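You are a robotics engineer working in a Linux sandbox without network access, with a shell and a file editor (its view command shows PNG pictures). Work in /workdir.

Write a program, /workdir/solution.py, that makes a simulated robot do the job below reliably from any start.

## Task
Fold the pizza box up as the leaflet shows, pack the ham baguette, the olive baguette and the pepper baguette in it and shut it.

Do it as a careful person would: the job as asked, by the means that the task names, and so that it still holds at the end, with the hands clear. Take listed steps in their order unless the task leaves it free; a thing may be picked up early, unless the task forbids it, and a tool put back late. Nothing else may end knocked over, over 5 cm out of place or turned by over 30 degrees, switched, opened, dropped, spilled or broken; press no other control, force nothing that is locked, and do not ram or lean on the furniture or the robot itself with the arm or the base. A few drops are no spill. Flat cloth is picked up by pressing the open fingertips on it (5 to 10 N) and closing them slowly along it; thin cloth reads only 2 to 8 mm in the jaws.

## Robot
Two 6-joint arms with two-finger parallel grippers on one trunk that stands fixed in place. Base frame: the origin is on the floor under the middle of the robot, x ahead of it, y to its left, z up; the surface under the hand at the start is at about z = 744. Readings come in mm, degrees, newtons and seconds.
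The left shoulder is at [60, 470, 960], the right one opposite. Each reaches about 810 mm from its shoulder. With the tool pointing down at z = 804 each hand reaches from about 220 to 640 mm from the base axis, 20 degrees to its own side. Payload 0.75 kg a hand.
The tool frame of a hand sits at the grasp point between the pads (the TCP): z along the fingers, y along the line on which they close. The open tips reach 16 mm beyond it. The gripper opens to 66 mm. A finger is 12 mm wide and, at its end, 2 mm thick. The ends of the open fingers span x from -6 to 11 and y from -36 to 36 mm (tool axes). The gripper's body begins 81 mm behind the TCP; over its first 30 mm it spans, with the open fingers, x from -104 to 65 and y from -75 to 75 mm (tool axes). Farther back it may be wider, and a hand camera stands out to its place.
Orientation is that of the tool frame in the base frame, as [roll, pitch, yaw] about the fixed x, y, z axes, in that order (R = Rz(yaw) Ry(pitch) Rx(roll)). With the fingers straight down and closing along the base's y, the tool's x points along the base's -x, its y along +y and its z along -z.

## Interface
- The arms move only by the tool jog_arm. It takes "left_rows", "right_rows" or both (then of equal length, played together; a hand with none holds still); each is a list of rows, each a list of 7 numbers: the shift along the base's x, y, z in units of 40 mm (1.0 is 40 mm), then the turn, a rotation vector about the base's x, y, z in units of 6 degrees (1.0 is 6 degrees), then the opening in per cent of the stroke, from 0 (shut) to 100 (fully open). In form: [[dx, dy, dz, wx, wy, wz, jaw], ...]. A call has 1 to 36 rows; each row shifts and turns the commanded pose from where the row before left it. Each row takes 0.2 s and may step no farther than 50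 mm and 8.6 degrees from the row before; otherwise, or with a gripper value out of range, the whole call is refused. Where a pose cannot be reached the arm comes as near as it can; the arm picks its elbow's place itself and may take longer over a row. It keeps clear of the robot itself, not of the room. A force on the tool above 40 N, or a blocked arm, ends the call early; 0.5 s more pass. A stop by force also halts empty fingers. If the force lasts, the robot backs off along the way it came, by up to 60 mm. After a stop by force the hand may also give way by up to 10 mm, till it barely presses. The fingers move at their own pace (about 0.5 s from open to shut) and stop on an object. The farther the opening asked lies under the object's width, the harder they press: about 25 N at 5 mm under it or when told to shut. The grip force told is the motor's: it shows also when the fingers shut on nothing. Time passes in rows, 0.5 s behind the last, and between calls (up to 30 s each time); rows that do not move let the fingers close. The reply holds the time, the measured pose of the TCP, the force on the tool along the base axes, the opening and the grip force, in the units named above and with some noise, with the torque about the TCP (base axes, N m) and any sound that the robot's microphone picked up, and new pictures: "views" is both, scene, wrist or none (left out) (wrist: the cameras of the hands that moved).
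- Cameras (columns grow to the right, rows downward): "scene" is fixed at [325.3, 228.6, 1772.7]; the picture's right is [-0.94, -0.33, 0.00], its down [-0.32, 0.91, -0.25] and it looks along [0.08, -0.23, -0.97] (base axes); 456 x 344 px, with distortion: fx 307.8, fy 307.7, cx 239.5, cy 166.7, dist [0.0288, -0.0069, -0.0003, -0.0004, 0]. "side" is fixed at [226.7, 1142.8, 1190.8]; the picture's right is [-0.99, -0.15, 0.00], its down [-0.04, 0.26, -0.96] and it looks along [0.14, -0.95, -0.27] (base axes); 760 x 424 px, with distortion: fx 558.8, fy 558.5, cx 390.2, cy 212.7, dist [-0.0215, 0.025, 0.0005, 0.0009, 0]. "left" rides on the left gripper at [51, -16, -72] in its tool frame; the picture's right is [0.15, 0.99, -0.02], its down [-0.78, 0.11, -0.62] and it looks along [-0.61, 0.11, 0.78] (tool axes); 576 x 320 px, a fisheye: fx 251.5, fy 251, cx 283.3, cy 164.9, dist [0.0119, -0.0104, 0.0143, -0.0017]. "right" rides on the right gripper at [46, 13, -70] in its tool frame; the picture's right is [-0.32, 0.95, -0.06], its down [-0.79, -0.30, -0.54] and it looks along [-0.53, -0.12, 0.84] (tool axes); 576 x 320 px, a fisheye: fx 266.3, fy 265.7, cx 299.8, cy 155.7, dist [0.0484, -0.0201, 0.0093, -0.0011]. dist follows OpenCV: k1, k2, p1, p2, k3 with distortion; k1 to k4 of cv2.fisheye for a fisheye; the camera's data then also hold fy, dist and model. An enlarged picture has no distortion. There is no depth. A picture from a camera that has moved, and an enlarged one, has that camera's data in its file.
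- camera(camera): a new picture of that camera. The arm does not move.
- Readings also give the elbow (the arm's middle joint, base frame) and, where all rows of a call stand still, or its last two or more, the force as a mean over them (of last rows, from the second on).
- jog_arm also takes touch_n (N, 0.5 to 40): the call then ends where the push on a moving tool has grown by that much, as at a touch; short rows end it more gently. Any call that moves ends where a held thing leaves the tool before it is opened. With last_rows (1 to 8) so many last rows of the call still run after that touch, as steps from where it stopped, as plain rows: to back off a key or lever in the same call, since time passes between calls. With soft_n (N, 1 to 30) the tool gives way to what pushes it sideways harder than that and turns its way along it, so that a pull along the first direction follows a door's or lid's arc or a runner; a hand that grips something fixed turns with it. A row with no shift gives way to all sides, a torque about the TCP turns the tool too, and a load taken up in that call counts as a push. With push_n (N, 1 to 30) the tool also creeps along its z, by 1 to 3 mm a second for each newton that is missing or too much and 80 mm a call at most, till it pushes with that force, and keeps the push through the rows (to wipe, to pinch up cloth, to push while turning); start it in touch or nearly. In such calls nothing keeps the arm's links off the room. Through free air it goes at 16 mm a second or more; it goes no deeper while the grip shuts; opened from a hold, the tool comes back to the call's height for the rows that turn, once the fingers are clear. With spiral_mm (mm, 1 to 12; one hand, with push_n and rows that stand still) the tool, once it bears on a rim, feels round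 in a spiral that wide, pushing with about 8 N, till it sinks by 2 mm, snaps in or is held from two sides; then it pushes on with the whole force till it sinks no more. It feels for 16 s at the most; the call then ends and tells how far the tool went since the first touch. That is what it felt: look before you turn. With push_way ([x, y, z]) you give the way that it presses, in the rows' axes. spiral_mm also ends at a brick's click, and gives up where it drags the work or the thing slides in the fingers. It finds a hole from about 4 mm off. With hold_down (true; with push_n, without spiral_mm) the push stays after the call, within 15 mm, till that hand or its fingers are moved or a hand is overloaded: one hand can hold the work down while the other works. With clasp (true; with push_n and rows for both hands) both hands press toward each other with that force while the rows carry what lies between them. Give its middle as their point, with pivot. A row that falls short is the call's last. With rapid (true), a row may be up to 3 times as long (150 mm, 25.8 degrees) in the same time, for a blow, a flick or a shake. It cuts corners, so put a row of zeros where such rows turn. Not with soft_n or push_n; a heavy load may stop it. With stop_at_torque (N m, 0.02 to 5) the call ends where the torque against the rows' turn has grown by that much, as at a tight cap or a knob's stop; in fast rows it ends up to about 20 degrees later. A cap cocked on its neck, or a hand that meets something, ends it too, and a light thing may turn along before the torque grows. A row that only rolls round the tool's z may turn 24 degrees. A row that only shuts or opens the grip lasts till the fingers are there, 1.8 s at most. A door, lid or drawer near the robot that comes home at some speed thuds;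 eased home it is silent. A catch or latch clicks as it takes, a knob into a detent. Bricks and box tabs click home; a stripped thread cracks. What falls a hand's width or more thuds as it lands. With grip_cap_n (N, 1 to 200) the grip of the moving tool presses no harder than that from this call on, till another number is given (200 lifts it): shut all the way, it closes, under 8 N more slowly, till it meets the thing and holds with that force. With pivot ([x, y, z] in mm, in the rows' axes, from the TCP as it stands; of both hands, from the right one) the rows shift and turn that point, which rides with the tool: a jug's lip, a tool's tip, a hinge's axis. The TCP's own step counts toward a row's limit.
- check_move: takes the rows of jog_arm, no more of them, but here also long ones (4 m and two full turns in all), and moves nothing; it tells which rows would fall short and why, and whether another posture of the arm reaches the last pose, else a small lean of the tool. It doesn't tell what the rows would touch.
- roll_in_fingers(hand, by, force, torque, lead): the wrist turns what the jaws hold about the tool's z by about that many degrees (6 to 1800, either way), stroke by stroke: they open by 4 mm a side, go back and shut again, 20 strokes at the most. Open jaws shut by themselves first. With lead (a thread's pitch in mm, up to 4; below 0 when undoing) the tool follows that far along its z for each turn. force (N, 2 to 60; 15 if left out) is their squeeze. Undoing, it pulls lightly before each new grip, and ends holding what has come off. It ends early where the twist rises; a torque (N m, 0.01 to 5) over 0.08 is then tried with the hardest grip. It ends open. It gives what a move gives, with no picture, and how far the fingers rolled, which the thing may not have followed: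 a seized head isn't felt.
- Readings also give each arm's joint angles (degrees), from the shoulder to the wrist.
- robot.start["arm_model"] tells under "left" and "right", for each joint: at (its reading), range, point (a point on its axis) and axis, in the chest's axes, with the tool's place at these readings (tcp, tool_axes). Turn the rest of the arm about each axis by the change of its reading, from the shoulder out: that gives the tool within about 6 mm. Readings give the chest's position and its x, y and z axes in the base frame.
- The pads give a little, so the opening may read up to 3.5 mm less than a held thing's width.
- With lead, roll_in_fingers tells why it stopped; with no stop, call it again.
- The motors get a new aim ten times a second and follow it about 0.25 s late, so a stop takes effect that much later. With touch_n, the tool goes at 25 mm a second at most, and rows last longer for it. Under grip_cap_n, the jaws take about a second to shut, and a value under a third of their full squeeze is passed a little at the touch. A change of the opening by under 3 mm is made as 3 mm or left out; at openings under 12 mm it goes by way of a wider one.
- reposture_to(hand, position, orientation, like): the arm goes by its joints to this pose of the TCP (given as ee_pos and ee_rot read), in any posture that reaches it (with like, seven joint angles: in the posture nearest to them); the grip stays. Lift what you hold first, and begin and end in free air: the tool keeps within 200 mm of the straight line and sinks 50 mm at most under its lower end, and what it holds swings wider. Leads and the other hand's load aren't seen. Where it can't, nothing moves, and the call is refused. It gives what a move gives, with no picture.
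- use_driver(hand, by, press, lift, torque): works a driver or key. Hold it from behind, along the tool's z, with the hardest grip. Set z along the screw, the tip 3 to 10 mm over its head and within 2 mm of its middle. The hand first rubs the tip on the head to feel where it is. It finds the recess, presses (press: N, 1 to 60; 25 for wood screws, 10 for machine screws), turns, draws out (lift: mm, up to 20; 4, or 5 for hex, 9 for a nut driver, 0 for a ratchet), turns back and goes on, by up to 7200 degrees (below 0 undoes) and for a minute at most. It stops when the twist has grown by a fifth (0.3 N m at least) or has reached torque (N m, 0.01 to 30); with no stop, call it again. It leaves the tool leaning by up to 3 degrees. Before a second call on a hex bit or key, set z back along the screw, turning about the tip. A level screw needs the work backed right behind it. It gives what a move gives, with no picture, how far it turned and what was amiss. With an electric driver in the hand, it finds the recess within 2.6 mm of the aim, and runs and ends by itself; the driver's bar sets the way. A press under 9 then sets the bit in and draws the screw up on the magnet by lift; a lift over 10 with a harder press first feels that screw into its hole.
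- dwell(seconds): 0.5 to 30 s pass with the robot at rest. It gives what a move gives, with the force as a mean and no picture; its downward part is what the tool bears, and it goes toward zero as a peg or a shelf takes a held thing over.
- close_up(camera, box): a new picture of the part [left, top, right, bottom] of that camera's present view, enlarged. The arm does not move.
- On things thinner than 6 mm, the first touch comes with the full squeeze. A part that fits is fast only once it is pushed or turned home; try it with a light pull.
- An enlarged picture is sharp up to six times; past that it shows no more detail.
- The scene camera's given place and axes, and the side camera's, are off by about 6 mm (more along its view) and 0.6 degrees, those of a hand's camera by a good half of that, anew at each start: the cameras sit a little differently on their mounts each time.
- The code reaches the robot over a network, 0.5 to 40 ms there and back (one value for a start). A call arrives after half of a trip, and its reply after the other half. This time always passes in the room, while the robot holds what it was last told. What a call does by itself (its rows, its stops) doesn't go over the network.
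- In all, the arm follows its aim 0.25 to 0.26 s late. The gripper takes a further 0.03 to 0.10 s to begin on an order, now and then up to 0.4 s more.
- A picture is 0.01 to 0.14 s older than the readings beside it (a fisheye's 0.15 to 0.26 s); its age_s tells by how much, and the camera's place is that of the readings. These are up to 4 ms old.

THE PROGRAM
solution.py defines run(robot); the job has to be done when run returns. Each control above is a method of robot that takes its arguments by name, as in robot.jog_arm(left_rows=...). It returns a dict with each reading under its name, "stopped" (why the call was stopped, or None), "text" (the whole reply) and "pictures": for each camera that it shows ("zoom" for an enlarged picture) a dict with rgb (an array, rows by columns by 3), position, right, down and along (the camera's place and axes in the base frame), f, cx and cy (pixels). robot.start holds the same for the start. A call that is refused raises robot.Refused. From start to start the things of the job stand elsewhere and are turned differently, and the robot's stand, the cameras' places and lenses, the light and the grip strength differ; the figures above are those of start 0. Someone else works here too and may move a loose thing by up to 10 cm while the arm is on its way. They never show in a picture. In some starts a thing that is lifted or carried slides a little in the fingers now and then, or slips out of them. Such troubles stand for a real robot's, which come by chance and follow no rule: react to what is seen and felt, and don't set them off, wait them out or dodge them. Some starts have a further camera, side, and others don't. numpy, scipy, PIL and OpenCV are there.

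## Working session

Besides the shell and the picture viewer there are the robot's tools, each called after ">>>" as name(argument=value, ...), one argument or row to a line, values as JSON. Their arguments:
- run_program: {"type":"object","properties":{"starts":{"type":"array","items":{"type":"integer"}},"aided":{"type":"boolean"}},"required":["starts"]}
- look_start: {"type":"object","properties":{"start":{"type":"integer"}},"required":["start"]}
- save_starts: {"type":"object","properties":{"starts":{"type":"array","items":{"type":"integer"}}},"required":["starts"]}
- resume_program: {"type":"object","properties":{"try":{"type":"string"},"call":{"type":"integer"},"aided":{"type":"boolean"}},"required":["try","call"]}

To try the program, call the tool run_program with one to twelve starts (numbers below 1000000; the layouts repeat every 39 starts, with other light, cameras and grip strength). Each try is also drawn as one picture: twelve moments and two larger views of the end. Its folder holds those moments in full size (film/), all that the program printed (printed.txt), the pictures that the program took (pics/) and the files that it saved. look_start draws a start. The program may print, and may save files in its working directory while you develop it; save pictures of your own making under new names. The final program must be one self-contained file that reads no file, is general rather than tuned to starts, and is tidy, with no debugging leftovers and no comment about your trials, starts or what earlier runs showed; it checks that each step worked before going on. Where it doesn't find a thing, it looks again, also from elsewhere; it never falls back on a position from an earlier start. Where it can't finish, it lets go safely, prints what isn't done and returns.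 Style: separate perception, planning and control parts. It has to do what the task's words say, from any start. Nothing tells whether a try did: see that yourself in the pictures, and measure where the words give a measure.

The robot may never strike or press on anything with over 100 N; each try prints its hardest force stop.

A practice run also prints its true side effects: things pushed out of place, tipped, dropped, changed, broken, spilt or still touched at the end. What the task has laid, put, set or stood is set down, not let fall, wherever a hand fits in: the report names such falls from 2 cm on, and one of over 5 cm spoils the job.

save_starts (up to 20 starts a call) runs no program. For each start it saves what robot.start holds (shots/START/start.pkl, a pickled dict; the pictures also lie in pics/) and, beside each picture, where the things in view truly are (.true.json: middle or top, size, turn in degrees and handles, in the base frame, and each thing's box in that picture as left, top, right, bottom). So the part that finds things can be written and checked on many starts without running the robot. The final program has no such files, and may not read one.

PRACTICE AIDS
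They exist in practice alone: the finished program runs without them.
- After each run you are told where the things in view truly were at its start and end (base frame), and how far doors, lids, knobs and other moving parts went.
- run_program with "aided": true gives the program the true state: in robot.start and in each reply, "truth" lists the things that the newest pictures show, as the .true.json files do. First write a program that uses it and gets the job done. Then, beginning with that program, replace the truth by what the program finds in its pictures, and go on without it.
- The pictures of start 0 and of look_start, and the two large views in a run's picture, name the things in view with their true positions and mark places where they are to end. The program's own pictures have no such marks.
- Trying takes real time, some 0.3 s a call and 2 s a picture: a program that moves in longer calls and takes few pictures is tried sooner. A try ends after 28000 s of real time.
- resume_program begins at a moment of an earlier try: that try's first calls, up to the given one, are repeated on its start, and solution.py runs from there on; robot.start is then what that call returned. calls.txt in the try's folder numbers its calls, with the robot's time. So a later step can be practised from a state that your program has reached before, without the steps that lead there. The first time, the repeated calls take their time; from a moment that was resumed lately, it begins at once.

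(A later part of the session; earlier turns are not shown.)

```bash
cd /workdir && cat src/d_stroke.py
```

```text
# ======================================================================================
# Planning: strokes, each in many variants, in the frame of the box
# ======================================================================================

ROLL = 21.0
FRONT = ("front", "rim", "inner", "far front ear", "near front ear")


@dataclass
class Key:
    """A pose of the hand, the folds expected there, the push to give, and mm a row on the way to it."""
    tip: np.ndarray
    rot: np.ndarray
    gap: float
    folds: dict = field(default_factory=dict)
    push: np.ndarray = field(default_factory=lambda: np.zeros(3))
    step: float = 8.0
    mark: str = ""


@dataclass
class Stroke:
    """Keys to go through, the panels that the fingers may touch, and the hardest push with its place."""
    keys: list
    touches: tuple
    cost: float = 0.0
    load: tuple = (np.zeros(3), np.zeros(3))

    def poses(self):
        return tuple(np.array([getattr(key, name) for key in self.keys]) for name in ("tip", "rot", "gap"))


def both_ways_round(strokes):
    return strokes + [replace(s, keys=[replace(key, rot=key.rot @ rz(180)) for key in s.keys]) for s in strokes]


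def hold_strokes(heading):
    """Open fingertips on the base, the hand leaning back from about `heading`."""
    rots = [rz(h) @ DOWN for h in range(0, 180, 45)]
    rots += [lean(heading + h, tilt) @ rz(heading + h) @ DOWN for h in (-45, -15, 15, 45) for tilt in (15, 28, 42)]
    return both_ways_round([Stroke([Key(vec(x, y, CARD), rot, STROKE)], ("base",))
                            for x, y, rot in product((-50, -25, 0, 25, 50), (-66, -33, 0, 33, 66), rots)])


def wall_grips(box):
    """Jaws astride a standing wall, ready to shut on it."""
    strokes = []
    for wall, along, roll, tilt in product(box.standing(), (-55, 0, 55), (-40, -20, 0, 20, 40), (-10, 0)):
        middle, axes = box.crease(wall)
        angle = box.folds[wall]
        rot = axes @ lean(180, 90 - angle + tilt) @ lean(90, roll) @ rz(-90) @ DOWN
        key = Key(middle + axes @ vec(30 * cos(angle) - 3.5 * (wall == "front"), along, 30 * sin(angle)), rot, 36.0)
        strokes.append(Stroke([key], FRONT if wall == "front" else (wall,), -tilt / 20))
    return both_ways_round(strokes)


class Hook:
    """The inner face of the outer finger at a panel's edge; places are taken from a crease on the table."""

    def __init__(self, box, panel, along, way):
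        middle, self.axes = box.crease(panel)
        self.origin, self.panel, self.way = middle + along * self.axes[:, 1], panel, way

    def key(self, out, up, slope, roll, skew=0.0, gap=STROKE, push=(0, 0), **more):
        rot = self.axes @ rz(self.way * skew) @ lean(180, slope) @ lean(90, self.way * roll) @ rz(90) @ DOWN
        tip = self.origin + self.axes @ vec(out, 0, up) + rot @ vec(-6 * self.way, gap / 2, 0)
        return Key(tip, rot, gap, push=self.axes @ vec(-push[0], 0, push[1]), **more)

    def catch(self, length, slope, push):
        """One corner of the tip presses on the edge and lifts it as the hand rolls; the other slips under."""
        table, press = -CARD / 2, (push, -2)
        return [self.key(length + 9, 40, slope, 0, 12),
                self.key(length + 9, 7, slope, 0, 12),
                self.key(length + 9, table, slope, 0, 12, push=(0, -5), step=3, mark="touch"),
                self.key(length + 1.5, table, slope, 0, 12, push=(push, -3), step=2, mark="touch"),
                self.key(length + 1.0, table, slope, ROLL / 2, 12, push=press, step=2),
                self.key(length + 0.3, table, slope, ROLL, 12, push=press, step=2, mark="rolled"),
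                self.key(length - 1.8, table, slope, ROLL, 0, push=press, step=2, mark="caught")]

    def under_edge(self, length, angle, depth, slope, roll, **more):
        """The edge, `length` from the crease and raised by `angle`, lies `depth` up the finger."""
        face = min(slope + 5, 90 - angle)
        out = length * cos(angle) + CARD / 2 * sin(angle) - depth * sin(face)
        up = length * sin(angle) - CARD / 2 * cos(angle) - depth * cos(face)
        return self.key(out, up, slope, roll, folds={self.panel: angle}, **more)

    def load(self, length, newtons):
        return self.origin + length * self.axes[:, 0], -newtons * self.axes[:, 0]


def lifted(key, height, shift=0.0, **more):
    return replace(key, tip=key.tip + height * UP + shift, **{"push": np.zeros(3), "step": 12.0, "mark": "", **more})


def side_strokes(box, side):
    """Catch a side wall and bend it well past upright, so that it springs back to standing."""
    strokes = []
    for along, way, slope in product((-70, -35, 0, 35, 70), (1, -1), (16, 12, 8)):
        hook = Hook(box, side, along, way)
        keys = hook.catch(48, slope, 18)
        for angle, depth, gap, push in ((12, 4, 66, (17, 4.5)), (22, 4, 66, (17, 4.5)), (36, 5, 66, (16, 1)),
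                                        (52, 8, 66, (9, 0)), (75, 14, 50, (5, 0)), (100, 14, 26, (4, 0)),
                                        (120, 14, 26, (4, -2)), (137, 13, 26, (4, -5)), (150, 12, 26, (2, -14))):
            keys.append(hook.under_edge(48, angle, depth, slope, ROLL, gap=gap, push=push, step=2 + angle / 35))
        keys[-1].mark = "crease"
        keys += [hook.under_edge(48, angle, 12, slope, ROLL, gap=26) for angle in (120, 88)]
        keys.append(lifted(keys[-1], 40, 8 * hook.axes[:, 0]))
        strokes.append(Stroke(keys, (side,), (16 - slope) / 16, hook.load(48, 18)))
    return both_ways_round(strokes)


def astride(normal, way, roll=0.0):
    """Tool axes for jaws that close along a panel's `normal` and point in its plane, `roll` off `way`."""
    return np.c_[np.cross(normal, way), normal, way] @ ry(roll)


def poke(spot, normal, rot, gap, depth, **more):
    """The outer finger, over its last `depth`, lies against a panel's outer face; its tip is beside `spot`."""
    corners = np.minimum(finger_points(0, (0, depth)), vec(99, 0, 99)) @ rot.T
    return Key(spot + gap / 2 * rot[:, 1] - (CARD / 2 + (corners @ normal).max()) * normal, rot, gap, **more)


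def ear_strokes(box, ear):
    """Turn an ear in with the jaws, so that its side stays upright, then sweep it well past square."""
    side, crease, way, _ = PANELS[ear]
    box = box.folded({side: min(box.folds[side], 85)})
    down = -np.sign(crease[0]) * box.frame(side)[0][:, 0]
    strokes = []
    for roll, last in product((-30, -15, 0, 15, 30), (60, 80, 100)):
        def face(angle):
            state = box.folded({ear: angle})
            return state.place(ear, crease + 32 * way), state.frame(ear)[0][:, 2]

        keys = [Key(face(angle)[0], astride(face(angle)[1], down, roll), 0.0, {ear: angle})
                for angle in np.linspace(box.folds[ear], last, 6)]
        rot, first = keys[-1].rot, replace(keys[0], gap=40.0)
        keys += [poke(*face(angle), rot, 10 + 32 * sin(angle - last), 22, folds={ear: angle}, step=5)
                 for angle in np.linspace(last, 135, 4)]
        keys[-1].mark = "crease"
        keys += [replace(keys[-2], gap=40.0), Key(face(80)[0], rot, 40.0, {ear: 80})]
        keys = [lifted(first, 45), first, *keys, lifted(keys[-1], 45)]
        strokes.append(Stroke(keys, (ear,), (roll / 45) ** 2, (face(90)[0], 2.5 * face(90)[1])))
    return both_ways_round(strokes)


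def front_strokes(box, _):
    """Catch the far edge of the front wall's strip and raise it."""
    strokes = []
    for along, way, slope in product((-15, 15), (1, -1), (20, 14, 8)):
        hook = Hook(box, "front", along, way)
        keys = hook.catch(100, slope, 13)
        for length, angle, depth, push in ((99.5, 10, 4, (10, 1.5)), (98, 25, 6, (8, 2)), (98, 45, 13, (4, 2)),
                                           (99, 68, 17, (2, 0)), (100, 92, 17, (2, 0)), (100, 72, 14, (0, 0)),
                                           (101, 50, 10, (0, 0)), (108, 45, 0, (0, 0))):
            keys.append(hook.under_edge(length, angle, depth, slope, ROLL, push=push, step=3 + angle / 15))
        keys.append(lifted(keys[-1], 30))
        strokes.append(Stroke(keys, FRONT, (20 - slope) / 20, hook.load(100, 13)))
    return both_ways_round(strokes)


def roll_strokes(box, _):
    """Roll rim and inner wall over the ears with one finger, the other behind the wall; squeeze the tabs home."""
    rest = vec(*(box.folds[name] for name in FRONT[:3]))
    upright = vec(90, max(rest[1], 20), rest[2])
    strokes = []
    for along, slope, roll in product((-15, 15), (36, 28, 20), (-24, -12, 0, 12, 24)):
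        def on_inner(angles, lever, room, force, tilt=slope, **more):
            folds = dict(zip(FRONT, angles))
            state = box.folded(folds)
            spot, normal = state.place("inner", PANELS["inner"][1] + vec(along, lever, 0)), state.frame("inner")[0][:, 2]
            rot = astride(vec(0, -cos(tilt), sin(tilt)), vec(0, -sin(tilt), -cos(tilt)), roll)
            corners = np.maximum(finger_points(0, (0, 18)), vec(-99, 0, -99)) @ rot.T
            tip = spot - (CARD / 2 + (corners @ normal).max()) * normal
            gap = min((PANELS["front"][1][1] + CARD / 2 + room - tip[1]) / cos(tilt), STROKE)
            return Key(tip - gap / 2 * rot[:, 1], rot, gap, folds, force * normal, 5, **more)

        first = on_inner(rest, 28, 200, 0)
        keys = [lifted(first, 45, vec(0, 12, 0)), lifted(first, 0, vec(0, 12, 0)), first,
                on_inner((rest + upright) / 2, 26, 200, 2), on_inner(upright, 20, 200, 4, mark="up"),
                on_inner((90, 52, 10), 14, 14, 8, mark="rim"), on_inner((87, 72, 10), 11, 4, 12, mark="rim"),
                on_inner((85, 88, 6), 11, 3.5, 16, mark="crease")]
        for front, inner, lever, part, force in ((87, 8, 27, 0.8, 7), (88, 30, 27, 0.6, 8), (89, 50, 27, 0.35, 5),
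                                                 (90, 66, 28, 0, 3), (90, 66, 43, 0, 0)):
            keys.append(on_inner((front, 90, inner), lever, (90 - front) / 2, force, part * slope, mark="inner"))
        keys.append(replace(on_inner((90, 90, 90), 39, 0, 0, 0), gap=0.0, mark="tabs"))
        keys.append(replace(keys[-1], gap=30.0, mark=""))
        keys.append(lifted(keys[-1], 70))
        strokes.append(Stroke(keys, FRONT, (roll / 36) ** 2 + (slope < 25) / 2, (vec(along, 96, 0), vec(0, -8, 0))))
    return both_ways_round(strokes)


def on_panel(box, panel, spot, way, folds, roll=0.0, gap=0.0, **more):
    """Jaws astride a panel with their tips at `spot`, pointing in `way` (both in the flat cut's axes)."""
    rot, shift = box.folded(folds).frame(panel)
    return Key(rot @ spot + shift, astride(rot[:, 2], rot @ way, roll), gap, folds, **more)


def on_flap(box, along, back, lid, flap, pull=0.0, roll=0.0, **more):
    key = on_panel(box, "flap", PANELS["flap"][1] + vec(along, -12, 0), vec(0, 1, 0),
                   {"back": back, "lid": lid, "flap": flap}, roll, **more)
    return replace(key, push=-pull * key.rot[:, 2])


def back_strokes(box, _):
    """Catch the lid's flap, grip it, and pull back wall and lid upright."""
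    strokes = []
    for along, way, slope in product((-35, 0, 35), (1, -1), (20, 12)):
        hook = Hook(box, "back", along, way)
        keys = hook.catch(269, slope, 11)
        for length, angle, depth, tilt, roll, push in ((269, 3, 4, 34, ROLL, 6), (268, 10, 12, 50, 12, 2),
                                                       (267, 22, 27, 60, 0, 0)):
            keys.append(hook.under_edge(length, angle, depth, tilt, roll, push=(push, 0), step=3 + angle / 3, mark="up"))
        keys.append(on_flap(box, along, 14, 12, 3, step=5, mark="grip"))
        keys += [on_flap(box, along, back, lid, 0, pull, step=20, mark="pull")
                 for back, lid, pull in ((36, 6, 6), (54, 3, 5), (72, 2, 3), (91, 8, 1))]
        keys[-1].mark = "set"
        keys += [on_flap(box, along, back, lid, 0, step=24) for back, lid in ((72, 5), (53, 1))]
        keys.append(replace(keys[-1], gap=STROKE, step=8))
        keys.append(lifted(keys[-1], 0, -50 * keys[-1].rot[:, 2]))
        strokes.append(Stroke(keys, ("lid", "flap"), (20 - slope) / 20, hook.load(269, 11)))
    return both_ways_round(strokes)


def wing_strokes(box, wing):
    """Grip a wing from above and turn it in."""
    _, crease, way, _ = PANELS[wing]
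    up = -box.frame("lid")[0][:, 1]
    strokes = []
    for roll in (12, 20, 28):
        keys = [on_panel(box, wing, crease + 21 * way + vec(0, -46, 0), vec(0, 1, 0), {wing: angle}, way[0] * roll)
                for angle in (*np.linspace(box.folds[wing], 110, 7), 85, 60)]
        keys[-3].mark = "set"
        first, last = replace(keys[0], gap=44.0), replace(keys[-1], gap=24.0)
        keys = [lifted(first, 0, 65 * up), first, *keys, last, lifted(last, 0, 65 * up)]
        strokes.append(Stroke(keys, (wing, "lid", "flap"), abs(roll - 16) / 20))
    return both_ways_round(strokes)


def pinch_strokes(box, wing):
    """With one finger behind the lid and one on a wing's edge, pinch the wing nearly flat."""
    middle, axes = box.crease(wing)
    out, inside, up = axes[:, 0], axes[:, 2], -box.frame("lid")[0][:, 1]
    rest = box.folds[wing]
    strokes = []
    for roll, depth in product((-24, -12, 0, 12, 24), (26, 16)):
        def pinch(angle, room=0.0, **more):
            skew = np.interp(angle, (75, 140), (30, 0))
            normal, across = cos(skew) * inside + sin(skew) * out, cos(skew) * out - sin(skew) * inside
            edge = 40 * (cos(angle) * out + sin(angle) * inside) + (CARD / 2 + room) * normal
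            edge += np.interp(angle, (75, 140), (0, 9)) * across
            gap = min((edge @ inside + CARD / 2 + 24 * sin(skew) + room) / cos(skew), STROKE)
            rot = astride(normal, -up, roll)
            return Key(middle + 68 * up + edge - gap / 2 * normal + depth * rot[:, 2], rot, gap, {wing: angle}, **more)

        keys = [pinch(angle, step=4, mark="pinch") for angle in np.linspace(rest, 165, 7)]
        keys[-1].mark = "set"
        first, last = pinch(rest, 8), replace(pinch(140, 18), folds={wing: 95})
        keys = [lifted(first, 0, 100 * up), first, *keys, last, lifted(last, 0, 100 * up)]
        strokes.append(Stroke(keys, (wing, "lid", "flap"), abs(roll) / 30 + (depth < 20), (middle + 60 * up, -4 * out)))
    return both_ways_round(strokes)


def flap_strokes(box, _):
    """Grip the flap and turn it in."""
    back, lid, flap = (box.folds[name] for name in ("back", "lid", "flap"))
    strokes = []
    for along, roll, most in product((-30, 0, 30), (-20, 0, 20), (120, 105, 90)):
        keys = [on_flap(box, along, back - 18 * t, lid, flap + t * (most - flap), roll=roll, step=12)
                for t in np.linspace(0, 1, 8)]
        keys[-1].mark = "set"
        keys += [on_flap(box, along, back - 18 * t, lid, most * (0.58 + 0.42 * t), roll=roll, step=12) for t in (0.5, 0)]
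        first, last = replace(keys[0], gap=50.0), replace(keys[-1], gap=40.0)
        keys = [lifted(first, 0, -55 * first.rot[:, 2]), first, *keys, last, lifted(last, 0, -55 * last.rot[:, 2])]
        strokes.append(Stroke(keys, ("lid", "flap"), (120 - most) / 15 + abs(roll) / 40))
    return both_ways_round(strokes)
```

```bash
cd /workdir && cat src/e_plan.py
```

```text
# ======================================================================================
# Planning: the choice of hands, strokes, the box's place, and routes through the air
# ======================================================================================


def penalty(margin, comfortable):
    """Nothing for a comfortable margin, rising to 3 as it shrinks, and endless where there is none."""
    return np.where(margin >= 0, 3 * np.clip(1 - margin / comfortable, 0, 1) ** 2, np.inf)


def posture_cost(q):
    """Cost of joint paths (..., keys, 6) that come near the joints' limits or the wrist's dead point."""
    margins = np.minimum(q - JOINT_LOW, JOINT_HIGH - q).min(-2)
    jump = np.abs(np.diff(q, axis=-2)).max((-1, -2), initial=0)
    return penalty(margins, vec(5, 7, 5, 20, 14, 10)).sum(-1) + penalty(60 - jump, 35)


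def spared_points(touches):
    return np.concatenate([np.full(len(points), 97.0 * (name in touches)) for name, points in SURFACES.items()])


@dataclass
class Room:
    """What stands round the box, and the outline of the table as far as it is known."""
    blocks: list
    table: Block

    def clearance(self, points):
        return np.minimum.reduce([block.distance(points) for block in self.blocks])

    def inset(self, points):
        return -self.table.distance(points)


@dataclass
class Plan:
    cost: float = np.inf
    box: Box = None
    worker: str = None
    stroke: Stroke = None
    holder: str = None
    hold: Stroke = None


class Planner:
    """Picks among the variants of a stroke, for the box where it stands or where it could be slid to."""

    def __init__(self, chains, room, box, places=None):
        self.chains, self.room, self.box = chains, room, box
        self.places = places or [box]
        self.rots = np.array([place.rot for place in self.places])
        self.origins = np.array([place.origin for place in self.places])
        self.surfaces = {}

    def surface(self, folds):
        tag = tuple(folds.items())
        if tag not in self.surfaces:
            self.surfaces[tag] = self.box.at_origin().folded(folds).surface()
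        return self.surfaces[tag]

    def everywhere(self, points, which=slice(None)):
        return self.origins[which, None] + points @ self.rots[which].transpose(0, 2, 1)

    def cost(self, hand, stroke, surfaces=None):
        """Cost of a stroke for one hand, at each place."""
        tips, rots, gaps = stroke.poses()
        cost = posture_cost(self.chains[hand].solve(self.everywhere(tips), self.rots[:, None] @ rots))
        good = np.isfinite(cost)
        if not good.any():
            return cost
        points = hand_points(tips, rots, gaps)
        if surfaces is None:
            surfaces = np.array([self.surface(key.folds) for key in stroke.keys])
        card = hand_distance(surfaces, tips, rots, gaps, spared_points(stroke.touches))
        card = np.where(surfaces[..., 2] > CARD, card, np.inf).min()
        cost += stroke.cost + penalty(card - 3, 10) + penalty(points[:, 8:, 2].min() - 4, 6)
        if np.isfinite(cost).any():
            cost[good] += penalty(self.room.clearance(self.everywhere(points.reshape(-1, 3), good)).min(1) - 5, 14)
            on_table = points[[key.mark == "touch" for key in stroke.keys], :4].reshape(-1, 3)
            cost[good] += penalty(self.room.inset(self.everywhere(on_table, good)).min(1, initial=99) - 2, 10)
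        return cost

    def place_cost(self, states):
        """Cost of sliding the box to each place, and of its raised panels coming near other things there."""
        shift = np.linalg.norm(self.origins - self.box.origin, axis=1)
        swing = np.abs([place.yaw - self.box.yaw for place in self.places])
        raised = self.everywhere(states[states[:, 2] > 3 * CARD][::5])
        return (shift + swing > 1) + shift / 150 + swing / 50 + penalty(self.room.clearance(raised).min(1), 12)

    def with_holder(self, strokes):
        """The best stroke for one hand together with a hold on the base for the other."""
        states = np.unique(np.concatenate([self.surface(key.folds) for key in strokes[0].keys]).round(), axis=0)
        place_cost, best = self.place_cost(states), Plan()
        every_state = np.array([self.surface(key.folds) for key in strokes[0].keys[::2]])
        for worker, holder in (HANDS, HANDS[::-1]):
            works = sorted(((self.cost(worker, s) + place_cost, s) for s in strokes), key=lambda w: w[0].min())
            if works[0][0].min() >= best.cost:
                continue
            towards = -self.box.local(self.chains[holder].shoulder)
            holds = [(self.cost(holder, h, every_state), h) for h in hold_strokes(atan2(towards[1], towards[0]))]
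            holds = [(cost, h) for cost, h in holds if np.isfinite(cost).any()]
            if not holds:
                continue
            hold_costs = np.array([cost for cost, _ in holds])
            held = tuple(np.concatenate(part) for part in zip(*(h.poses() for _, h in holds)))
            for cost, stroke in works[:40]:
                if cost.min() >= best.cost:
                    break
                twist = np.cross(stroke.load[0] - held[0], stroke.load[1])[:, 2]
                pair = penalty(hands_apart(stroke.poses(), held) - 6, 22) + (twist / 650) ** 2
                total = cost + hold_costs + pair[:, None]
                h, p = np.unravel_index(total.argmin(), total.shape)
                if total[h, p] < best.cost:
                    best = Plan(total[h, p], self.places[p], worker, stroke, holder, holds[h][1])
        return best

    def for_sliding(self):
        """The hand and the hold, on a wall if one stands, that suit all the places."""
        options = []
        for hand in HANDS:
            towards = -self.box.local(self.chains[hand].shoulder)
            for hold in wall_grips(self.box.at_origin()) or hold_strokes(atan2(towards[1], towards[0])):
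                key = hold.keys[0]
                q = self.chains[hand].solve(self.everywhere(key.tip[None])[:, 0], self.rots @ key.rot)
                cost = self.cost(hand, hold).max() + posture_cost(q) + 4 * key.rot[2, 2] + np.linalg.norm(key.tip) / 200
                options.append((cost, hand, hold))
        cost, hand, hold = min(options, key=lambda option: option[0])
        if not np.isfinite(cost):
            raise Trouble("no hand can slide the box")
        return hand, hold


def hands_apart(moving, standing):
    """For each standing pose of one hand, its least distance from the other hand in all its moving poses."""
    one = hand_distance(hand_points(*standing).reshape(-1, 3), *moving).min(0).reshape(len(standing[0]), -1)
    return np.minimum(one.min(1), hand_distance(hand_points(*moving).reshape(-1, 3), *standing).min(1))


def places_within_sliding(box, room):
    """Places that the box can be slid to without leaving the table or meeting other things."""
    shape = box.at_origin().surface()[::3]
    least = [min(8.0, block.distance(box.origin + shape @ box.rot.T).min()) for block in room.blocks]
    shifts = np.array(list(product(range(-144, 145, 12), range(-75, 226, 25), [0])), float)
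    shifts = shifts[[room.inset(box.origin + shift) > min(45, room.inset(box.origin) - 1) for shift in shifts]]
    places = []
    for swing in range(-63, 64, 9) if box.standing() else [0]:
        free = np.ones(len(shifts), bool)
        for part in (1, 0.66, 0.33):
            points = box.origin + part * shifts[free, None] + shape @ rz(box.yaw + part * swing).T
            free[free] = np.all([b.distance(points).min(1) >= d - 0.1 for b, d in zip(room.blocks, least)], axis=0)
        if abs(box.yaw + swing) < max(45, abs(box.yaw) + 1):
            places += [Box(box.origin + shift, box.yaw + swing, box.folds) for shift in shifts[free]]
    return places


def in_base_frame(keys, box):
    return [replace(key, tip=box.at(*key.tip), rot=box.rot @ key.rot, push=box.rot @ key.push) for key in keys]


class Route:
    """An arm's way through the air, row by row, by straight lines in its joints."""

    def __init__(self, chain, corners, gaps):
        self.joints = [corners[0]]
        for a, b in zip(corners, corners[1:]):
            rates = np.array([chain.jacobian(a + t * (b - a)) @ (b - a) for t in (0, 0.5, 1)]).reshape(3, 2, 3)
            rows = int(max((np.linalg.norm(rates, axis=2) / (42, 7.6)).max(), np.abs(b - a).max() / 11)) + 1
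            self.joints += list(np.linspace(a, b, rows + 1)[1:])
        frames = [chain.frames(q) for q in self.joints]
        self.gaps = np.linspace(*gaps, len(frames))
        self.rots = np.array([frame[3] for frame in frames])
        self.tips = np.array([frame[2] for frame in frames]) + TIP * self.rots[:, :, 2]
        self.forearm = np.array([np.linspace(frame[0][2], frame[0][3], 8) for frame in frames])
        self.points = hand_points(self.tips, self.rots, self.gaps)

    def distance(self, points, rows=slice(None)):
        """Least distance of points (the same for all rows, or a set for each) from hand and forearm."""
        hand = hand_distance(points, self.tips[rows], self.rots[rows], self.gaps[rows]).min(1)
        forearm = np.linalg.norm(points[..., None, ::2, :] - self.forearm[rows, :, None], axis=-1).min((1, 2)) - 35
        return np.minimum(hand, forearm)


def crowding(clearances, wanted):
    """Cost of a way that comes nearer to something than `wanted`, and nearer than its own ends do."""
    rows = np.arange(len(clearances))
    allowed = np.minimum(wanted, np.minimum(clearances[0] + 2 * rows, clearances[-1] + 2 * rows[::-1]))
    return 2 * (allowed - clearances).max() + 200 * np.any(clearances < np.minimum(allowed, 4) - 1)


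def parked(hand):
    return vec(-12 if hand == "left" else 12, -8, 105, 0, 70, 0)


def plan_routes(chains, room, box, starts, goals):
    """Rows of (joints, gap) that take the hands from their starts to their goals, each a (joints, gap)."""
    card, options = box.surface(), []
    card = card[card[:, 2] > box.origin[2] + CARD] if max(box.folds.values()) > 10 else card[::8]
    for hand in HANDS:
        (a, from_gap), (b, to_gap) = starts[hand], goals.get(hand, starts[hand])
        rise, back = vec(0, -1, 0, 0, 0, 0), vec(0, -1, 1, 0, 0, 0)
        detours = [[]] + [[a + up * rise + near * back, b + up * rise + near * back]
                          for up, near in ((5, 0), (12, 0), (24, 0), (40, 0), (10, 15), (20, 30))]
        detours += [[a + up * rise, parked(hand), b + up * rise] for up in (10, 30)]
        routes = [Route(chains[hand], [a, *detour, b], (from_gap, to_gap))
                  for detour in (detours if hand in goals else [[]])]
        costs = [crowding(np.minimum.reduce([r.distance(card), room.clearance(r.points).min(1),
                                             r.points[..., 2].min(1) - box.origin[2]]), 25) for r in routes]
        options.append(sorted(zip(costs, routes), key=lambda option: option[0] + len(option[1].joints)))
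    best = np.inf, None
    for (cost_a, a), (cost_b, b) in product(*options):
        for waits in ((0, 0), (0, len(a.joints) // 2), (len(b.joints) // 2, 0), (0, len(a.joints)), (len(b.joints), 0)):
            length = max(waits[0] + len(a.joints), waits[1] + len(b.joints))
            if cost_a + cost_b + length >= best[0]:
                continue
            i, j = (np.clip(np.arange(length) - wait, 0, len(r.joints) - 1) for wait, r in zip(waits, (a, b)))
            apart = np.minimum(a.distance(b.points[j], i), b.distance(a.points[i], j))
            cost = cost_a + cost_b + length + crowding(apart, 30)
            if cost < best[0]:
                best = cost, {hand: [(r.joints[k], r.gaps[k]) for k in rows[1:]]
                              for hand, r, rows in zip(HANDS, (a, b), (i, j)) if hand in goals}
    return best
```

```bash
cd /workdir && cat src/f_ctl.py src/g_job.py
```

```text
# ======================================================================================
# Control
# ======================================================================================


class Trouble(Exception):
    """A step cannot be carried out."""


class Servo:
    """Makes up for the soft joints: their give under load, and their friction.

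    It learns the offset between the robot's commanded pose and the one tracked here (6 numbers)
    and how much the friction of the shoulder and the elbow differs from the usual (2 numbers).
    """

    GIVE = vec(0.25, 0.2, 0.12, 0.4, 0.2, 2.0)
    FRICTION = vec(0.17, 0.48, 0.4, 0.2, 0.25, 0.2)
    LOAD_FRICTION = vec(0, 0.09, 0, 0, 0, 0)
    SCATTER = vec(0.16, 0.22, 0.3, 0.33, 0.26, 0.4)

    def __init__(self, chain):
        self.chain = chain
        self.mean = np.zeros(8)
        self.cov = np.diag(vec(2.5, 2.5, 6, 1.2, 1.2, 0.6, 0.08, 0.08) ** 2)

    def band(self, q):
        extra = vec(0, *self.mean[6:], 0, 0, 0)
        return self.FRICTION + self.LOAD_FRICTION * np.abs(self.chain.gravity(q)) + extra

    def command(self, q, sense, push):
        """The pose to command so that joints moving in `sense` rest at `q` and press with `push`."""
        torque = self.chain.gravity(q) - np.degrees(self.chain.jacobian(q)[:3].T @ push) / 1000
        tcp, rot = self.chain.pose(q - self.GIVE * torque + self.band(q) * sense)
        return tcp - self.mean[:3], rot @ turn(-self.mean[3:6])

    def learn(self, wanted, reached, sense, travel):
        """Update from the end of a move through free air."""
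        use = travel > self.band(reached) + 0.3
        if not use.any() or abs(reached[4]) < 12 or reached[2] < 25:
            return
        inverse = np.linalg.inv(self.chain.jacobian(reached))
        inverse[:, 3:] = inverse[:, 3:] @ self.chain.pose(reached)[1]
        h = np.c_[inverse, -np.diag(sense)[:, 1:3]][use]
        gain = self.cov @ h.T @ np.linalg.inv(h @ self.cov @ h.T + np.diag(self.SCATTER[use] ** 2))
        self.mean = self.mean + gain @ (reached - wanted)[use]
        self.cov = self.cov - gain @ h @ self.cov + np.diag(vec(0.1, 0.1, 0.15, 0.02, 0.02, 0.02, 0, 0) ** 2)


class Arm:
    """One arm. Poses are true ones, of the point midway between the fingertips."""

    def __init__(self, name, start):
        self.name = name
        model = start["arm_model"][name]
        self.chain = Chain(vec(*start["chest position"]) + vec(*model["point"][1]))
        self.signs = np.where([1, 0, 0, 1, 0, 1], np.sign(model["axis"][0][2]), 1)
        self.servo = Servo(self.chain)
        self.zero_error = np.zeros(6)
        self.read(start)
        self.gap = self.width
        self.restart()

    def read(self, reply):
        rot = Rotation.from_euler("xyz", reply[self.name + "_ee_rot"], degrees=True).as_matrix()
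        self.read_pose = vec(*reply[self.name + "_ee_pos"]), rot
        coarse = vec(*reply[self.name + "_joint angles"])[[0, 1, 3, 4, 5, 6]] * self.signs
        fine = self.chain.joints(*self.read_pose)
        self.q_read = fine if np.abs(fine - coarse).max() < 3 else coarse
        self.width = reply[self.name + "_grip_width"]
        self.force = vec(*reply[self.name + "_contact_force"])

    def restart(self):
        """Take up the commanded pose afresh from where the arm rests."""
        self.sense, self.travel, self.push = np.zeros(6), np.zeros(6), np.zeros(3)
        self.q_aim = self.q_read.copy()
        self.sent = self.servo.command(self.q_read, self.sense, self.push)
        self.servo.cov = self.servo.cov + np.diag(vec(2, 2, 3.5, 0.5, 0.5, 0.4, 0, 0) ** 2)

    @property
    def q(self):
        return self.q_read + self.zero_error

    @property
    def pose(self):
        return self.chain.tip_pose(self.q)

    @property
    def aim(self):
        return Key(*self.chain.tip_pose(self.q_aim + self.zero_error), self.gap, push=self.push)

    def line(self, keys):
        """Rows of (joints, gap, push) on straight lines through keys."""
        last, q, path = self.aim, self.q_aim + self.zero_error, []
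        for key in keys:
            swing = turn_of(key.rot @ last.rot.T)
            n = int(max(np.linalg.norm(key.tip - last.tip) / key.step, np.linalg.norm(swing) / min(key.step, 6.5),
                        abs(key.gap - last.gap) / (3 * key.step)) + 0.8) or 1
            for t in np.arange(1, n + 1) / n:
                before, q = q, self.chain.solve(last.tip + t * (key.tip - last.tip), turn(t * swing) @ last.rot)
                jump = np.abs(q - before).max()
                if not jump < 50:
                    raise Trouble(f"the {self.name} hand cannot reach {np.round(key.tip)}")
                path += [(part, last.gap + t * (key.gap - last.gap), last.push + t * (key.push - last.push))
                         for part in np.linspace(before, q, int(jump / 12) + 2)[1:]]
            last = key
        return path

    def rows_to(self, q, gap, push):
        """The rows that take the joints to `q`, with sag and friction made up for."""
        q = q - self.zero_error
        change = q - self.q_aim
        sense = np.where(np.abs(change) > 0.01, np.sign(change), self.sense)
        self.travel = np.where(sense == self.sense, self.travel, 0) + np.abs(change)
        tcp, rot = self.servo.command(q, sense, push)
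        shift, swing = tcp - self.sent[0], turn_of(rot @ self.sent[1].T)
        self.sense, self.q_aim, self.sent, self.gap, self.push = sense, q, (tcp, rot), gap, push
        n = int(max(np.linalg.norm(shift) / 49, np.linalg.norm(swing) / 8.5)) + 1
        return [[*(shift / 40 / n).tolist(), *(swing / 6 / n).tolist(), self.jaw]] * n

    @property
    def jaw(self):
        return float(np.clip(100 * self.gap / STROKE, 0, 100))


class Rig:
    """The robot's two arms."""

    def __init__(self, robot):
        self.robot = robot
        self.arms = {name: Arm(name, robot.start) for name in HANDS}
        self.chains = {name: arm.chain for name, arm in self.arms.items()}
        self.clicks = 0

    def call(self, control, **arguments):
        reply = getattr(self.robot, control)(**arguments)
        if "left_ee_pos" in reply:
            for arm in self.arms.values():
                arm.read(reply)
        self.clicks += sum(line.count("click") for line in reply["text"].splitlines() if line.startswith("heard"))
        return reply

    def play(self, paths, free=False, carrying=False, **options):
        """Run paths ({arm: [(joints, gap, push), ...]}) together."""
        length = max(len(path) for path in paths.values())
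        done = stops = 0
        while done < length:
            rows, steps = {arm: [] for arm in paths}, []
            while done < length and len(steps) <= 32:
                for arm, path in paths.items():
                    rows[arm] += arm.rows_to(*path[min(done, len(path) - 1)])
                steps += [done] * (max(len(r) for r in rows.values()) - len(steps))
                for arm in paths:
                    rows[arm] += [[0.0] * 6 + [arm.jaw]] * (len(steps) - len(rows[arm]))
                done += 1
            reply = self.call("jog_arm", **{arm.name + "_rows": r for arm, r in rows.items()}, **options)
            stopped = reply["stopped"]
            if stopped:
                for arm in paths:
                    arm.restart()
                stops += 1
                if carrying or stops > 6 or "held thing" not in stopped:
                    raise Trouble(stopped)
                done = steps[max(int(re.search(r"row (\d+)|$", stopped)[1] or 0) - 2, 0)]
            elif "out of reach" in reply["text"]:
                raise Trouble("a pose is out of reach")
        for arm in paths:
            if free:
                arm.servo.learn(arm.q_aim, arm.q_read, arm.sense, arm.travel)
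            arm.travel = np.zeros(6)

    def follow(self, arm, keys, holder=None, **options):
        """Go through keys; a holder braces against the level part of their push."""
        paths = {arm: arm.line(keys)}
        if holder:
            q, down = holder.q_aim + holder.zero_error, holder.push[2]
            paths[holder] = [(q, holder.gap, vec(*-push[:2], down)) for _, _, push in paths[arm]]
        self.play(paths, **options)

    def reach(self, arm, most=24.0):
        """Bear harder in the way of the present push till the hand has got to its aim."""
        q, key = arm.q_aim + arm.zero_error, arm.aim
        way, force = unit(key.push), np.linalg.norm(key.push)
        while force <= most and way @ (key.tip - arm.pose[0]) > 0.7:
            arm.q_aim = arm.q_read.copy()
            self.play({arm: [(q, key.gap, way * (force - 2))]})
            force += min(0.8 + 0.6 * way @ (key.tip - arm.pose[0]), 4)

    def travel(self, room, box, goals):
        """Take hands through the air to their goals: a key, or joint angles."""
        starts = {hand: (arm.q_aim + arm.zero_error, arm.gap) for hand, arm in self.arms.items()}
        goals = {hand: (self.chains[hand].solve(goal.tip, goal.rot), goal.gap) if isinstance(goal, Key)
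                 else (goal, STROKE) for hand, goal in goals.items()}
        if not all(np.isfinite(q).all() for q, _ in goals.values()):
            raise Trouble("a hand cannot reach where it is needed")
        cost, routes = plan_routes(self.chains, room, box, starts, goals)
        if cost > 200:
            raise Trouble("there is no free way for the hands")
        self.play({self.arms[hand]: [(q, gap, np.zeros(3)) for q, gap in rows] for hand, rows in routes.items()},
                  free=True)

    def press(self, arm, key, newtons):
        """Set the hand down at a key, then bear straight down from where it rests."""
        self.follow(arm, [lifted(key, 8), replace(key, push=-6 * UP, step=4)])
        arm.q_aim, arm.sense = arm.q_read.copy(), vec(0, 1, 0, 0, 0, 0)
        self.play({arm: [(arm.q, arm.gap, -newtons * UP)]})


# ======================================================================================
# The job
# ======================================================================================

HOLD = 22.0
TRIES = 0


class Job:
    def __init__(self, robot):
        self.rig = Rig(robot)
        self.box = self.room = None

    def let_go(self):
        pressing = [arm for arm in self.rig.arms.values() if arm.push.any()]
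        if pressing:
            self.rig.play({arm: arm.line([lifted(arm.aim, 0), lifted(arm.aim, 45, step=15)]) for arm in pressing})

    def slide(self, goal):
        """Slide the box over the table, by a wall or, while it is flat, under two fingertips."""
        stages = [Box(self.box.origin + t * (goal.origin - self.box.origin),
                      self.box.yaw + t * (goal.yaw - self.box.yaw), self.box.folds) for t in np.linspace(0, 1, 4)]
        hand, hold = Planner(self.rig.chains, self.room, self.box, stages).for_sliding()
        arm, keys = self.rig.arms[hand], [in_base_frame(hold.keys, stage)[0] for stage in stages]
        self.let_go()
        self.rig.travel(self.room, self.box, {h: lifted(keys[0], 45) if h == hand else parked(h) for h in HANDS})
        if self.box.standing():
            self.rig.follow(arm, [keys[0], *(replace(key, gap=0.0, step=10) for key in keys), keys[-1],
                                  lifted(keys[-1], 45)])
        else:
            self.rig.press(arm, keys[0], 16)
            pull = arm.push + 7 * unit(keys[-1].tip - keys[0].tip)
            self.rig.follow(arm, [lifted(key, arm.aim.tip[2] - key.tip[2], push=pull, step=6) for key in keys])
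            self.let_go()
        self.box = goal
        self.look()

    def plan(self, choices):
        """The best plan among several sets of strokes; the box is first slid elsewhere if that helps much."""
        def best(places):
            plans = [Planner(self.rig.chains, self.room, self.box, places).with_holder(s) for s in choices]
            return min(plans, key=lambda plan: plan.cost)

        for good_enough in (3, 5, 8, np.inf):
            here = best(None)
            if here.cost <= good_enough:
                break
            elsewhere = best(places_within_sliding(self.box, self.room))
            if not elsewhere.cost < here.cost - 0.5:
                break
            self.slide(elsewhere.box)
        if not np.isfinite(here.cost):
            raise Trouble("the hands find no room for the next fold")
        return here

    def perform(self, plan):
        worker, holder = self.rig.arms[plan.worker], self.rig.arms[plan.holder]
        hold, first = in_base_frame([plan.hold.keys[0], plan.stroke.keys[0]], self.box)
        self.let_go()
        self.rig.travel(self.room, self.box, {plan.holder: lifted(hold, 45), plan.worker: first})
        self.rig.press(holder, hold, HOLD)
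        self.run_keys(worker, in_base_frame(plan.stroke.keys[1:], self.box), holder)

    def run_keys(self, worker, keys, holder):
        group, shift = [], np.zeros(3)
        for key in keys:
            group.append(replace(key, tip=key.tip + shift))
            if key.mark or key is keys[-1]:
                self.rig.follow(worker, group, holder)
                group = []
                self.note(key, worker)
            if key.mark == "touch":
                way = unit(key.push * vec(1, 1, np.hypot(*key.push[:2]) < 1))
                shift += way * (way @ (worker.pose[0] - key.tip - shift))
            if key.mark == "crease":
                self.rig.reach(worker)
            if key.mark in ("crease", "set"):
                self.rig.call("dwell", seconds=5)
            if key.mark == "tabs":
                self.seat_tabs(worker, holder)

    def seat_tabs(self, worker, holder):
        """Squeeze the double wall shut, then hold it lightly so that the tabs can drop into their slots."""
        grip = worker.aim
        for push in ((0, 0, 5), (0, 6, 5), (0, 12, 5), (0, 12, -8), (0, 18, 5)):
            if worker.width > 10:
                self.rig.follow(worker, [replace(grip, push=self.box.rot @ push)] * 4, holder)
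                self.note(grip, worker)
        for squeeze, tilt in ((10, 0), (9, 4), (7, 4), (7, 0), (6, 6)):
            if self.rig.clicks < 2:
                key = replace(grip, rot=turn(tilt * self.box.rot[:, 0]) @ grip.rot, push=-8 * UP)
                self.rig.follow(worker, [key] * 10, holder, grip_cap_n=squeeze)
                self.note(grip, worker)
        self.rig.follow(worker, [replace(grip, gap=16.0)], holder, grip_cap_n=200)

    def fold(self, make_strokes, panels, enough):
        """Fold each of the panels till it rests at `enough` or more."""
        for _ in range(len(panels) + TRIES):
            left = [panel for panel in panels if self.box.folds[panel] < enough]
            if not left:
                return
            self.perform(self.plan([make_strokes(self.box.at_origin(), panel) for panel in left]))
            self.look()
        if any(self.box.folds[panel] < enough for panel in panels):
            raise Trouble(f"the {left[0]} panel does not stay folded")
```

```bash
cd /workdir && cat dev/dbg.py dev/e16.py mk last dry
```

```text
import pickle
np.set_printoptions(precision=1,suppress=True,linewidth=170)
LOG=[];EXTRA={};OUT=open('out.txt','w')
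def say(*a): print(*a,file=OUT,flush=True)
_call=Rig.call
def _logged(self,control,**kw):
    r=_call(self,control,**kw); self.last=r
    for t in r.get('truth',[]):
        EXTRA[t['name']]=t
        if t['name'][10:] in NAMES: TF[NAMES[t['name'][10:]]]=t['now']
    LOG.append(dict({k:v for k,v in r.items() if k!='pictures'},name=control,kw=kw,TF=dict(TF),extra=dict(EXTRA),st={h:dict(q=a.q,q_read=a.q_read,q_aim=a.q_aim,sense=a.sense,travel=a.travel,sent=a.sent,gap=a.gap,mean=a.servo.mean.copy(),cov=a.servo.cov.copy(),zero=a.zero_error,push=a.push.copy(),pose=a.pose,aim=(a.aim.tip,a.aim.rot)) for h,a in self.arms.items()}))
    ex=[l for l in r['text'].split('\n') if l and not l.startswith(('left_','right_','chest','time','truth')) and 'joints allow' not in l and l!='taken' and 'of its own' not in l or 'sound' in l or 'heard' in l]
    if ex: say('  #',len(LOG),ex)
    return r
Rig.call=_logged
def savelog(): pickle.dump(LOG,open('log.pkl','wb'))
def _proj(p,X):
    d=np.asarray(X,float)-p['position']; return np.array([p['f']*(d@p['right'])/(d@p['along'])+p['cx'],p['f']*(d@p['down'])/(d@p['along'])+p['cy']]),d@p['along']
SHORT={'right side':'Rs','left side':'Ls','right front ear':'Rfe','left front ear':'Lfe','right back ear':'Rbe','left back ear':'Lbe','front wall':'fw','wall top':'wt','inner wall':'iw','back wall':'bw','lid':'lid','left lid wing':'Lw','right lid wing':'Rw','lid flap':'flap'}
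def tstate(r):
    t={x['name']:x for x in r.get('truth',[])}; b=t.get('pizza box',{})
    return (f"box {b['centre'][0]:.0f},{b['centre'][1]:.0f},{wrap(b['yaw']-180):.0f} "+(f"t{b['tilt']} " if b['tilt'] else '') if b else '')+' '.join(f"{s}={t['pizza box '+n]['now']:.3g}" for n,s in SHORT.items() if 'pizza box '+n in t and abs(t['pizza box '+n]['now'])>.5)
def keep(p,name):
    cv2.imwrite(f's_{len(LOG):03d}_{name}.png',p['rgb'][:,:,::-1]); pickle.dump({k:v for k,v in p.items() if k!='rgb'},open(f's_{len(LOG):03d}_{name}.pkl','wb'))
def snap(rig,name,at,size=250,cam='side',arm=None):
    if not hasattr(rig,'_c'): rig._c=dict(rig.robot.start['pictures'])
    if cam in HANDS: r=rig.call('camera',camera=cam); keep(r['pictures'][cam],name)
    else:
        if cam not in rig._c: rig._c[cam]=rig.call('camera',camera=cam)['pictures'][cam]
        p=rig._c[cam]; u,z=_proj(p,at); H,W=p['rgb'].shape[:2]; w=min(W/2,size/2*p['f']/z); h=w*H/W
        u=np.clip(u,[w,h],[W-w,H-h])
        r=rig.call('close_up',camera=cam,box=[int(u[0]-w),int(u[1]-h),int(u[0]+w),int(u[1]+h)]); keep(r['pictures']['zoom'],name)
    say(len(LOG),name,tstate(r),*([] if arm is None else ['| err',arm.pose[0]-arm.aim.tip,'F',arm.force,'w',arm.width]))
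NAMES={'right side':'near','left side':'far','right front ear':'near front ear','left front ear':'far front ear','right back ear':'near back ear','left back ear':'far back ear','front wall':'front','wall top':'rim','inner wall':'inner','back wall':'back','lid':'lid','left lid wing':'far wing','right lid wing':'near wing','lid flap':'flap'}
TF=dict.fromkeys(PANELS,0.)
def truebox(r):
    t={x['name']:x for x in r['truth']}; b=t['pizza box']; seen={m:t['pizza box '+n] for n,m in NAMES.items() if 'pizza box '+n in t}
    TF.update({m:v['now'] for m,v in seen.items()})
    z=(sum(b['foot_top_z'])+b['centre'][2])/3-1.6
    def ok(m):
        p=PANELS[m][0]; return p=='base' or p in seen and ok(p)
    f=lambda x:np.concatenate([x[:2]-b['centre'][:2],[wrap(x[2]-b['yaw']+180)]]+[(Box([*x[:2],z],x[2],TF).place(m,PANELS[m][1])-v['pivot'])[:2] for m,v in seen.items() if ok(m)])
    x=least_squares(f,[*b['centre'][:2],wrap(b['yaw']-180)]).x; return Box([*x[:2],z],x[2],TF)
def tbox(rig):
    b=truebox(rig.last); return b.origin,b.yaw
PREV={}
def delta(r):
    o=[]
    for w in tstate(r).replace('box ','box=').split():
        k,_,v=w.partition('=')
        if k=='box' or not v: ch=PREV.get(k)!=v
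        else: ch=abs(float(PREV.get(k,0))-float(v))>1.5; w=f'{k}={float(v):.0f}'
        if ch: PREV[k]=v; o.append(w)
    return ' '.join(o)
def tell(rig,name,arm):
    say(len(LOG),name,delta(rig.last),'|',' '.join(f'{v:.0f}' for v in (arm.pose[0]-arm.aim.tip)@rz(EXTRA['box'][1])),f'w{arm.width:.0f} g{rig.last.get(arm.name+"_gripper_force",0):.0f} p{np.linalg.norm(arm.push):.0f}')
def ang(rig,s):
    t={x['name']:x for x in rig.last.get('truth',[])}
    for n,k in SHORT.items():
        if k==s and 'pizza box '+n in t: return t['pizza box '+n]['now']
    return np.nan
RESUME=None
_init=Rig.__init__
def _resumed(self,robot):
    self.last=robot.start
    if RESUME is None: return _init(self,robot)
    robot.start.setdefault('arm_model',RESUME['arm_model']); _init(self,robot); LOG.extend([None]*RESUME['n']); TF.update(RESUME['TF']); EXTRA.update(RESUME['extra']); self._c=RESUME['cams']
    for h,a in self.arms.items():
        s=RESUME['st'][h]; a.q_aim,a.sense,a.sent,a.gap,a.servo.mean,a.servo.cov,a.zero_error=[s[k] for k in('q_aim','sense','sent','gap','mean','cov','zero')]; a.push=s.get('push',np.zeros(3))
Rig.__init__=_resumed

import time
def trueroom(t,box):
    z=box.origin[2]; bl=[PLATFORM]; pts=[box.surface(),box.surface()+vec(0,-120,0)]
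    for n in('leaflet','baking tray'):
        if n in t:
            c=vec(*t[n]['centre'][:2],z); sz=vec(*t[n]['size']); sz[2]=max(sz[2],28)
            bl.append(upright_block(c,t[n]['yaw'],sz,n=='leaflet')); pts.append([(c+rz(t[n]['yaw'])@(sz*vec(a,b,0))) for a in(-.5,.5) for b in(-.5,.5)])
    return Room(bl,hull_block(np.concatenate(pts)))
_wh=Planner.with_holder
def _wh2(self,strokes,*a,**k):
    t=time.process_time(); p=_wh(self,strokes,*a,**k)
    say(f' plan {strokes[0].touches[0]} P={len(self.places)} {time.process_time()-t:.1f}s',*([None] if p.box is None else [f'{p.cost:.1f}',p.box.origin[:2].round(),round(p.box.yaw),p.worker,f'sc{p.stroke.cost:.1f}',p.stroke.keys[1].tip[:2].round(),'hold',p.hold.keys[0].tip[:2],p.hold.keys[0].rot[:2,2]])); return p
Planner.with_holder=_wh2
SNAP=set()
def _note(self,key,arm):
    tell(self.rig,(key.mark or 'end')+f" t{self.rig.last.get('time',0):.0f}",arm)
    if key.mark in SNAP: snap(self.rig,key.mark,arm.pose[0],300)
Job.note=_note
def truelook(self):
    self.box=truebox(self.rig.last); EXTRA['box']=(self.box.origin,self.box.yaw)
def aided(robot):
    job=Job(robot); rig=job.rig; L,R=rig.arms.values(); Job.look=truelook
    EXTRA.update({t['name']:t for t in robot.start['truth']})
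    EXTRA.setdefault('leaflet',{'centre': [703.0, -77.0, 864.0], 'size': [420.0, 193.0, 265.0], 'yaw': -78.0})
    job.look(); EXTRA.setdefault('box0',EXTRA['box']); job.room=trueroom(EXTRA,Box(*EXTRA['box0']))
    if RESUME is None:
        R.zero_error=vec(1.97,.5,-.3,-5.24,-.8,4.6); L.zero_error=vec(-1.33,.25,-.5,4.6,.73,-.8)
        for p,pl in zip(([380,-200,900],[300,-330,850],[450,-300,900]),([380,200,900],[300,130,850],[450,150,900])):
            rig.play({R:R.line([Key(vec(*p),rz(40)@DOWN,66,step=35)]),L:L.line([Key(vec(*pl),lean(-55,10)@rz(-35)@DOWN,66,step=35)])},free=True)
    return job
def run(robot):
    try:
        job=aided(robot)
        job.fold(roll_strokes,('inner',),80)
        job.fold(ear_strokes,('near back ear','far back ear'),55)
        job.fold(back_strokes,('back',),35)
        job.fold(wing_strokes,('near wing','far wing'),45)
        job.fold(pinch_strokes,('near wing','far wing'),86)
        job.fold(flap_strokes,('flap',),45)
    finally:
        snap(job.rig,'end',job.box.at(0,-100,100),500); savelog()
#!/bin/bash
cd /workdir; cat src/[a-y]_*.py dev/dbg.py > solution.py
[ -n "$RES" ] && python3 dev/res.py $RES >> solution.py
cat "$@" >> solution.py; python3 -m py_compile solution.py
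#!/bin/bash
cd /workdir; D=$(ls -d runs/* | sort -V | tail -1); echo $D; cat $D/out.txt | tr -s ' ' | sed 's/\.0\([], ]\)/\1/g'; tail -5 $D/printed.txt; ls $D/s_*png >/dev/null 2>&1 && ./py mont.py /tmp/m.png ${1:-4} ${2:-480} $(ls $D/s_*${3}*.png | sort -V)
./py dev/dry.py ${S:-12} 2>&1 | tail -${T:-8} | grep -v "^ *[~^]*$"
```

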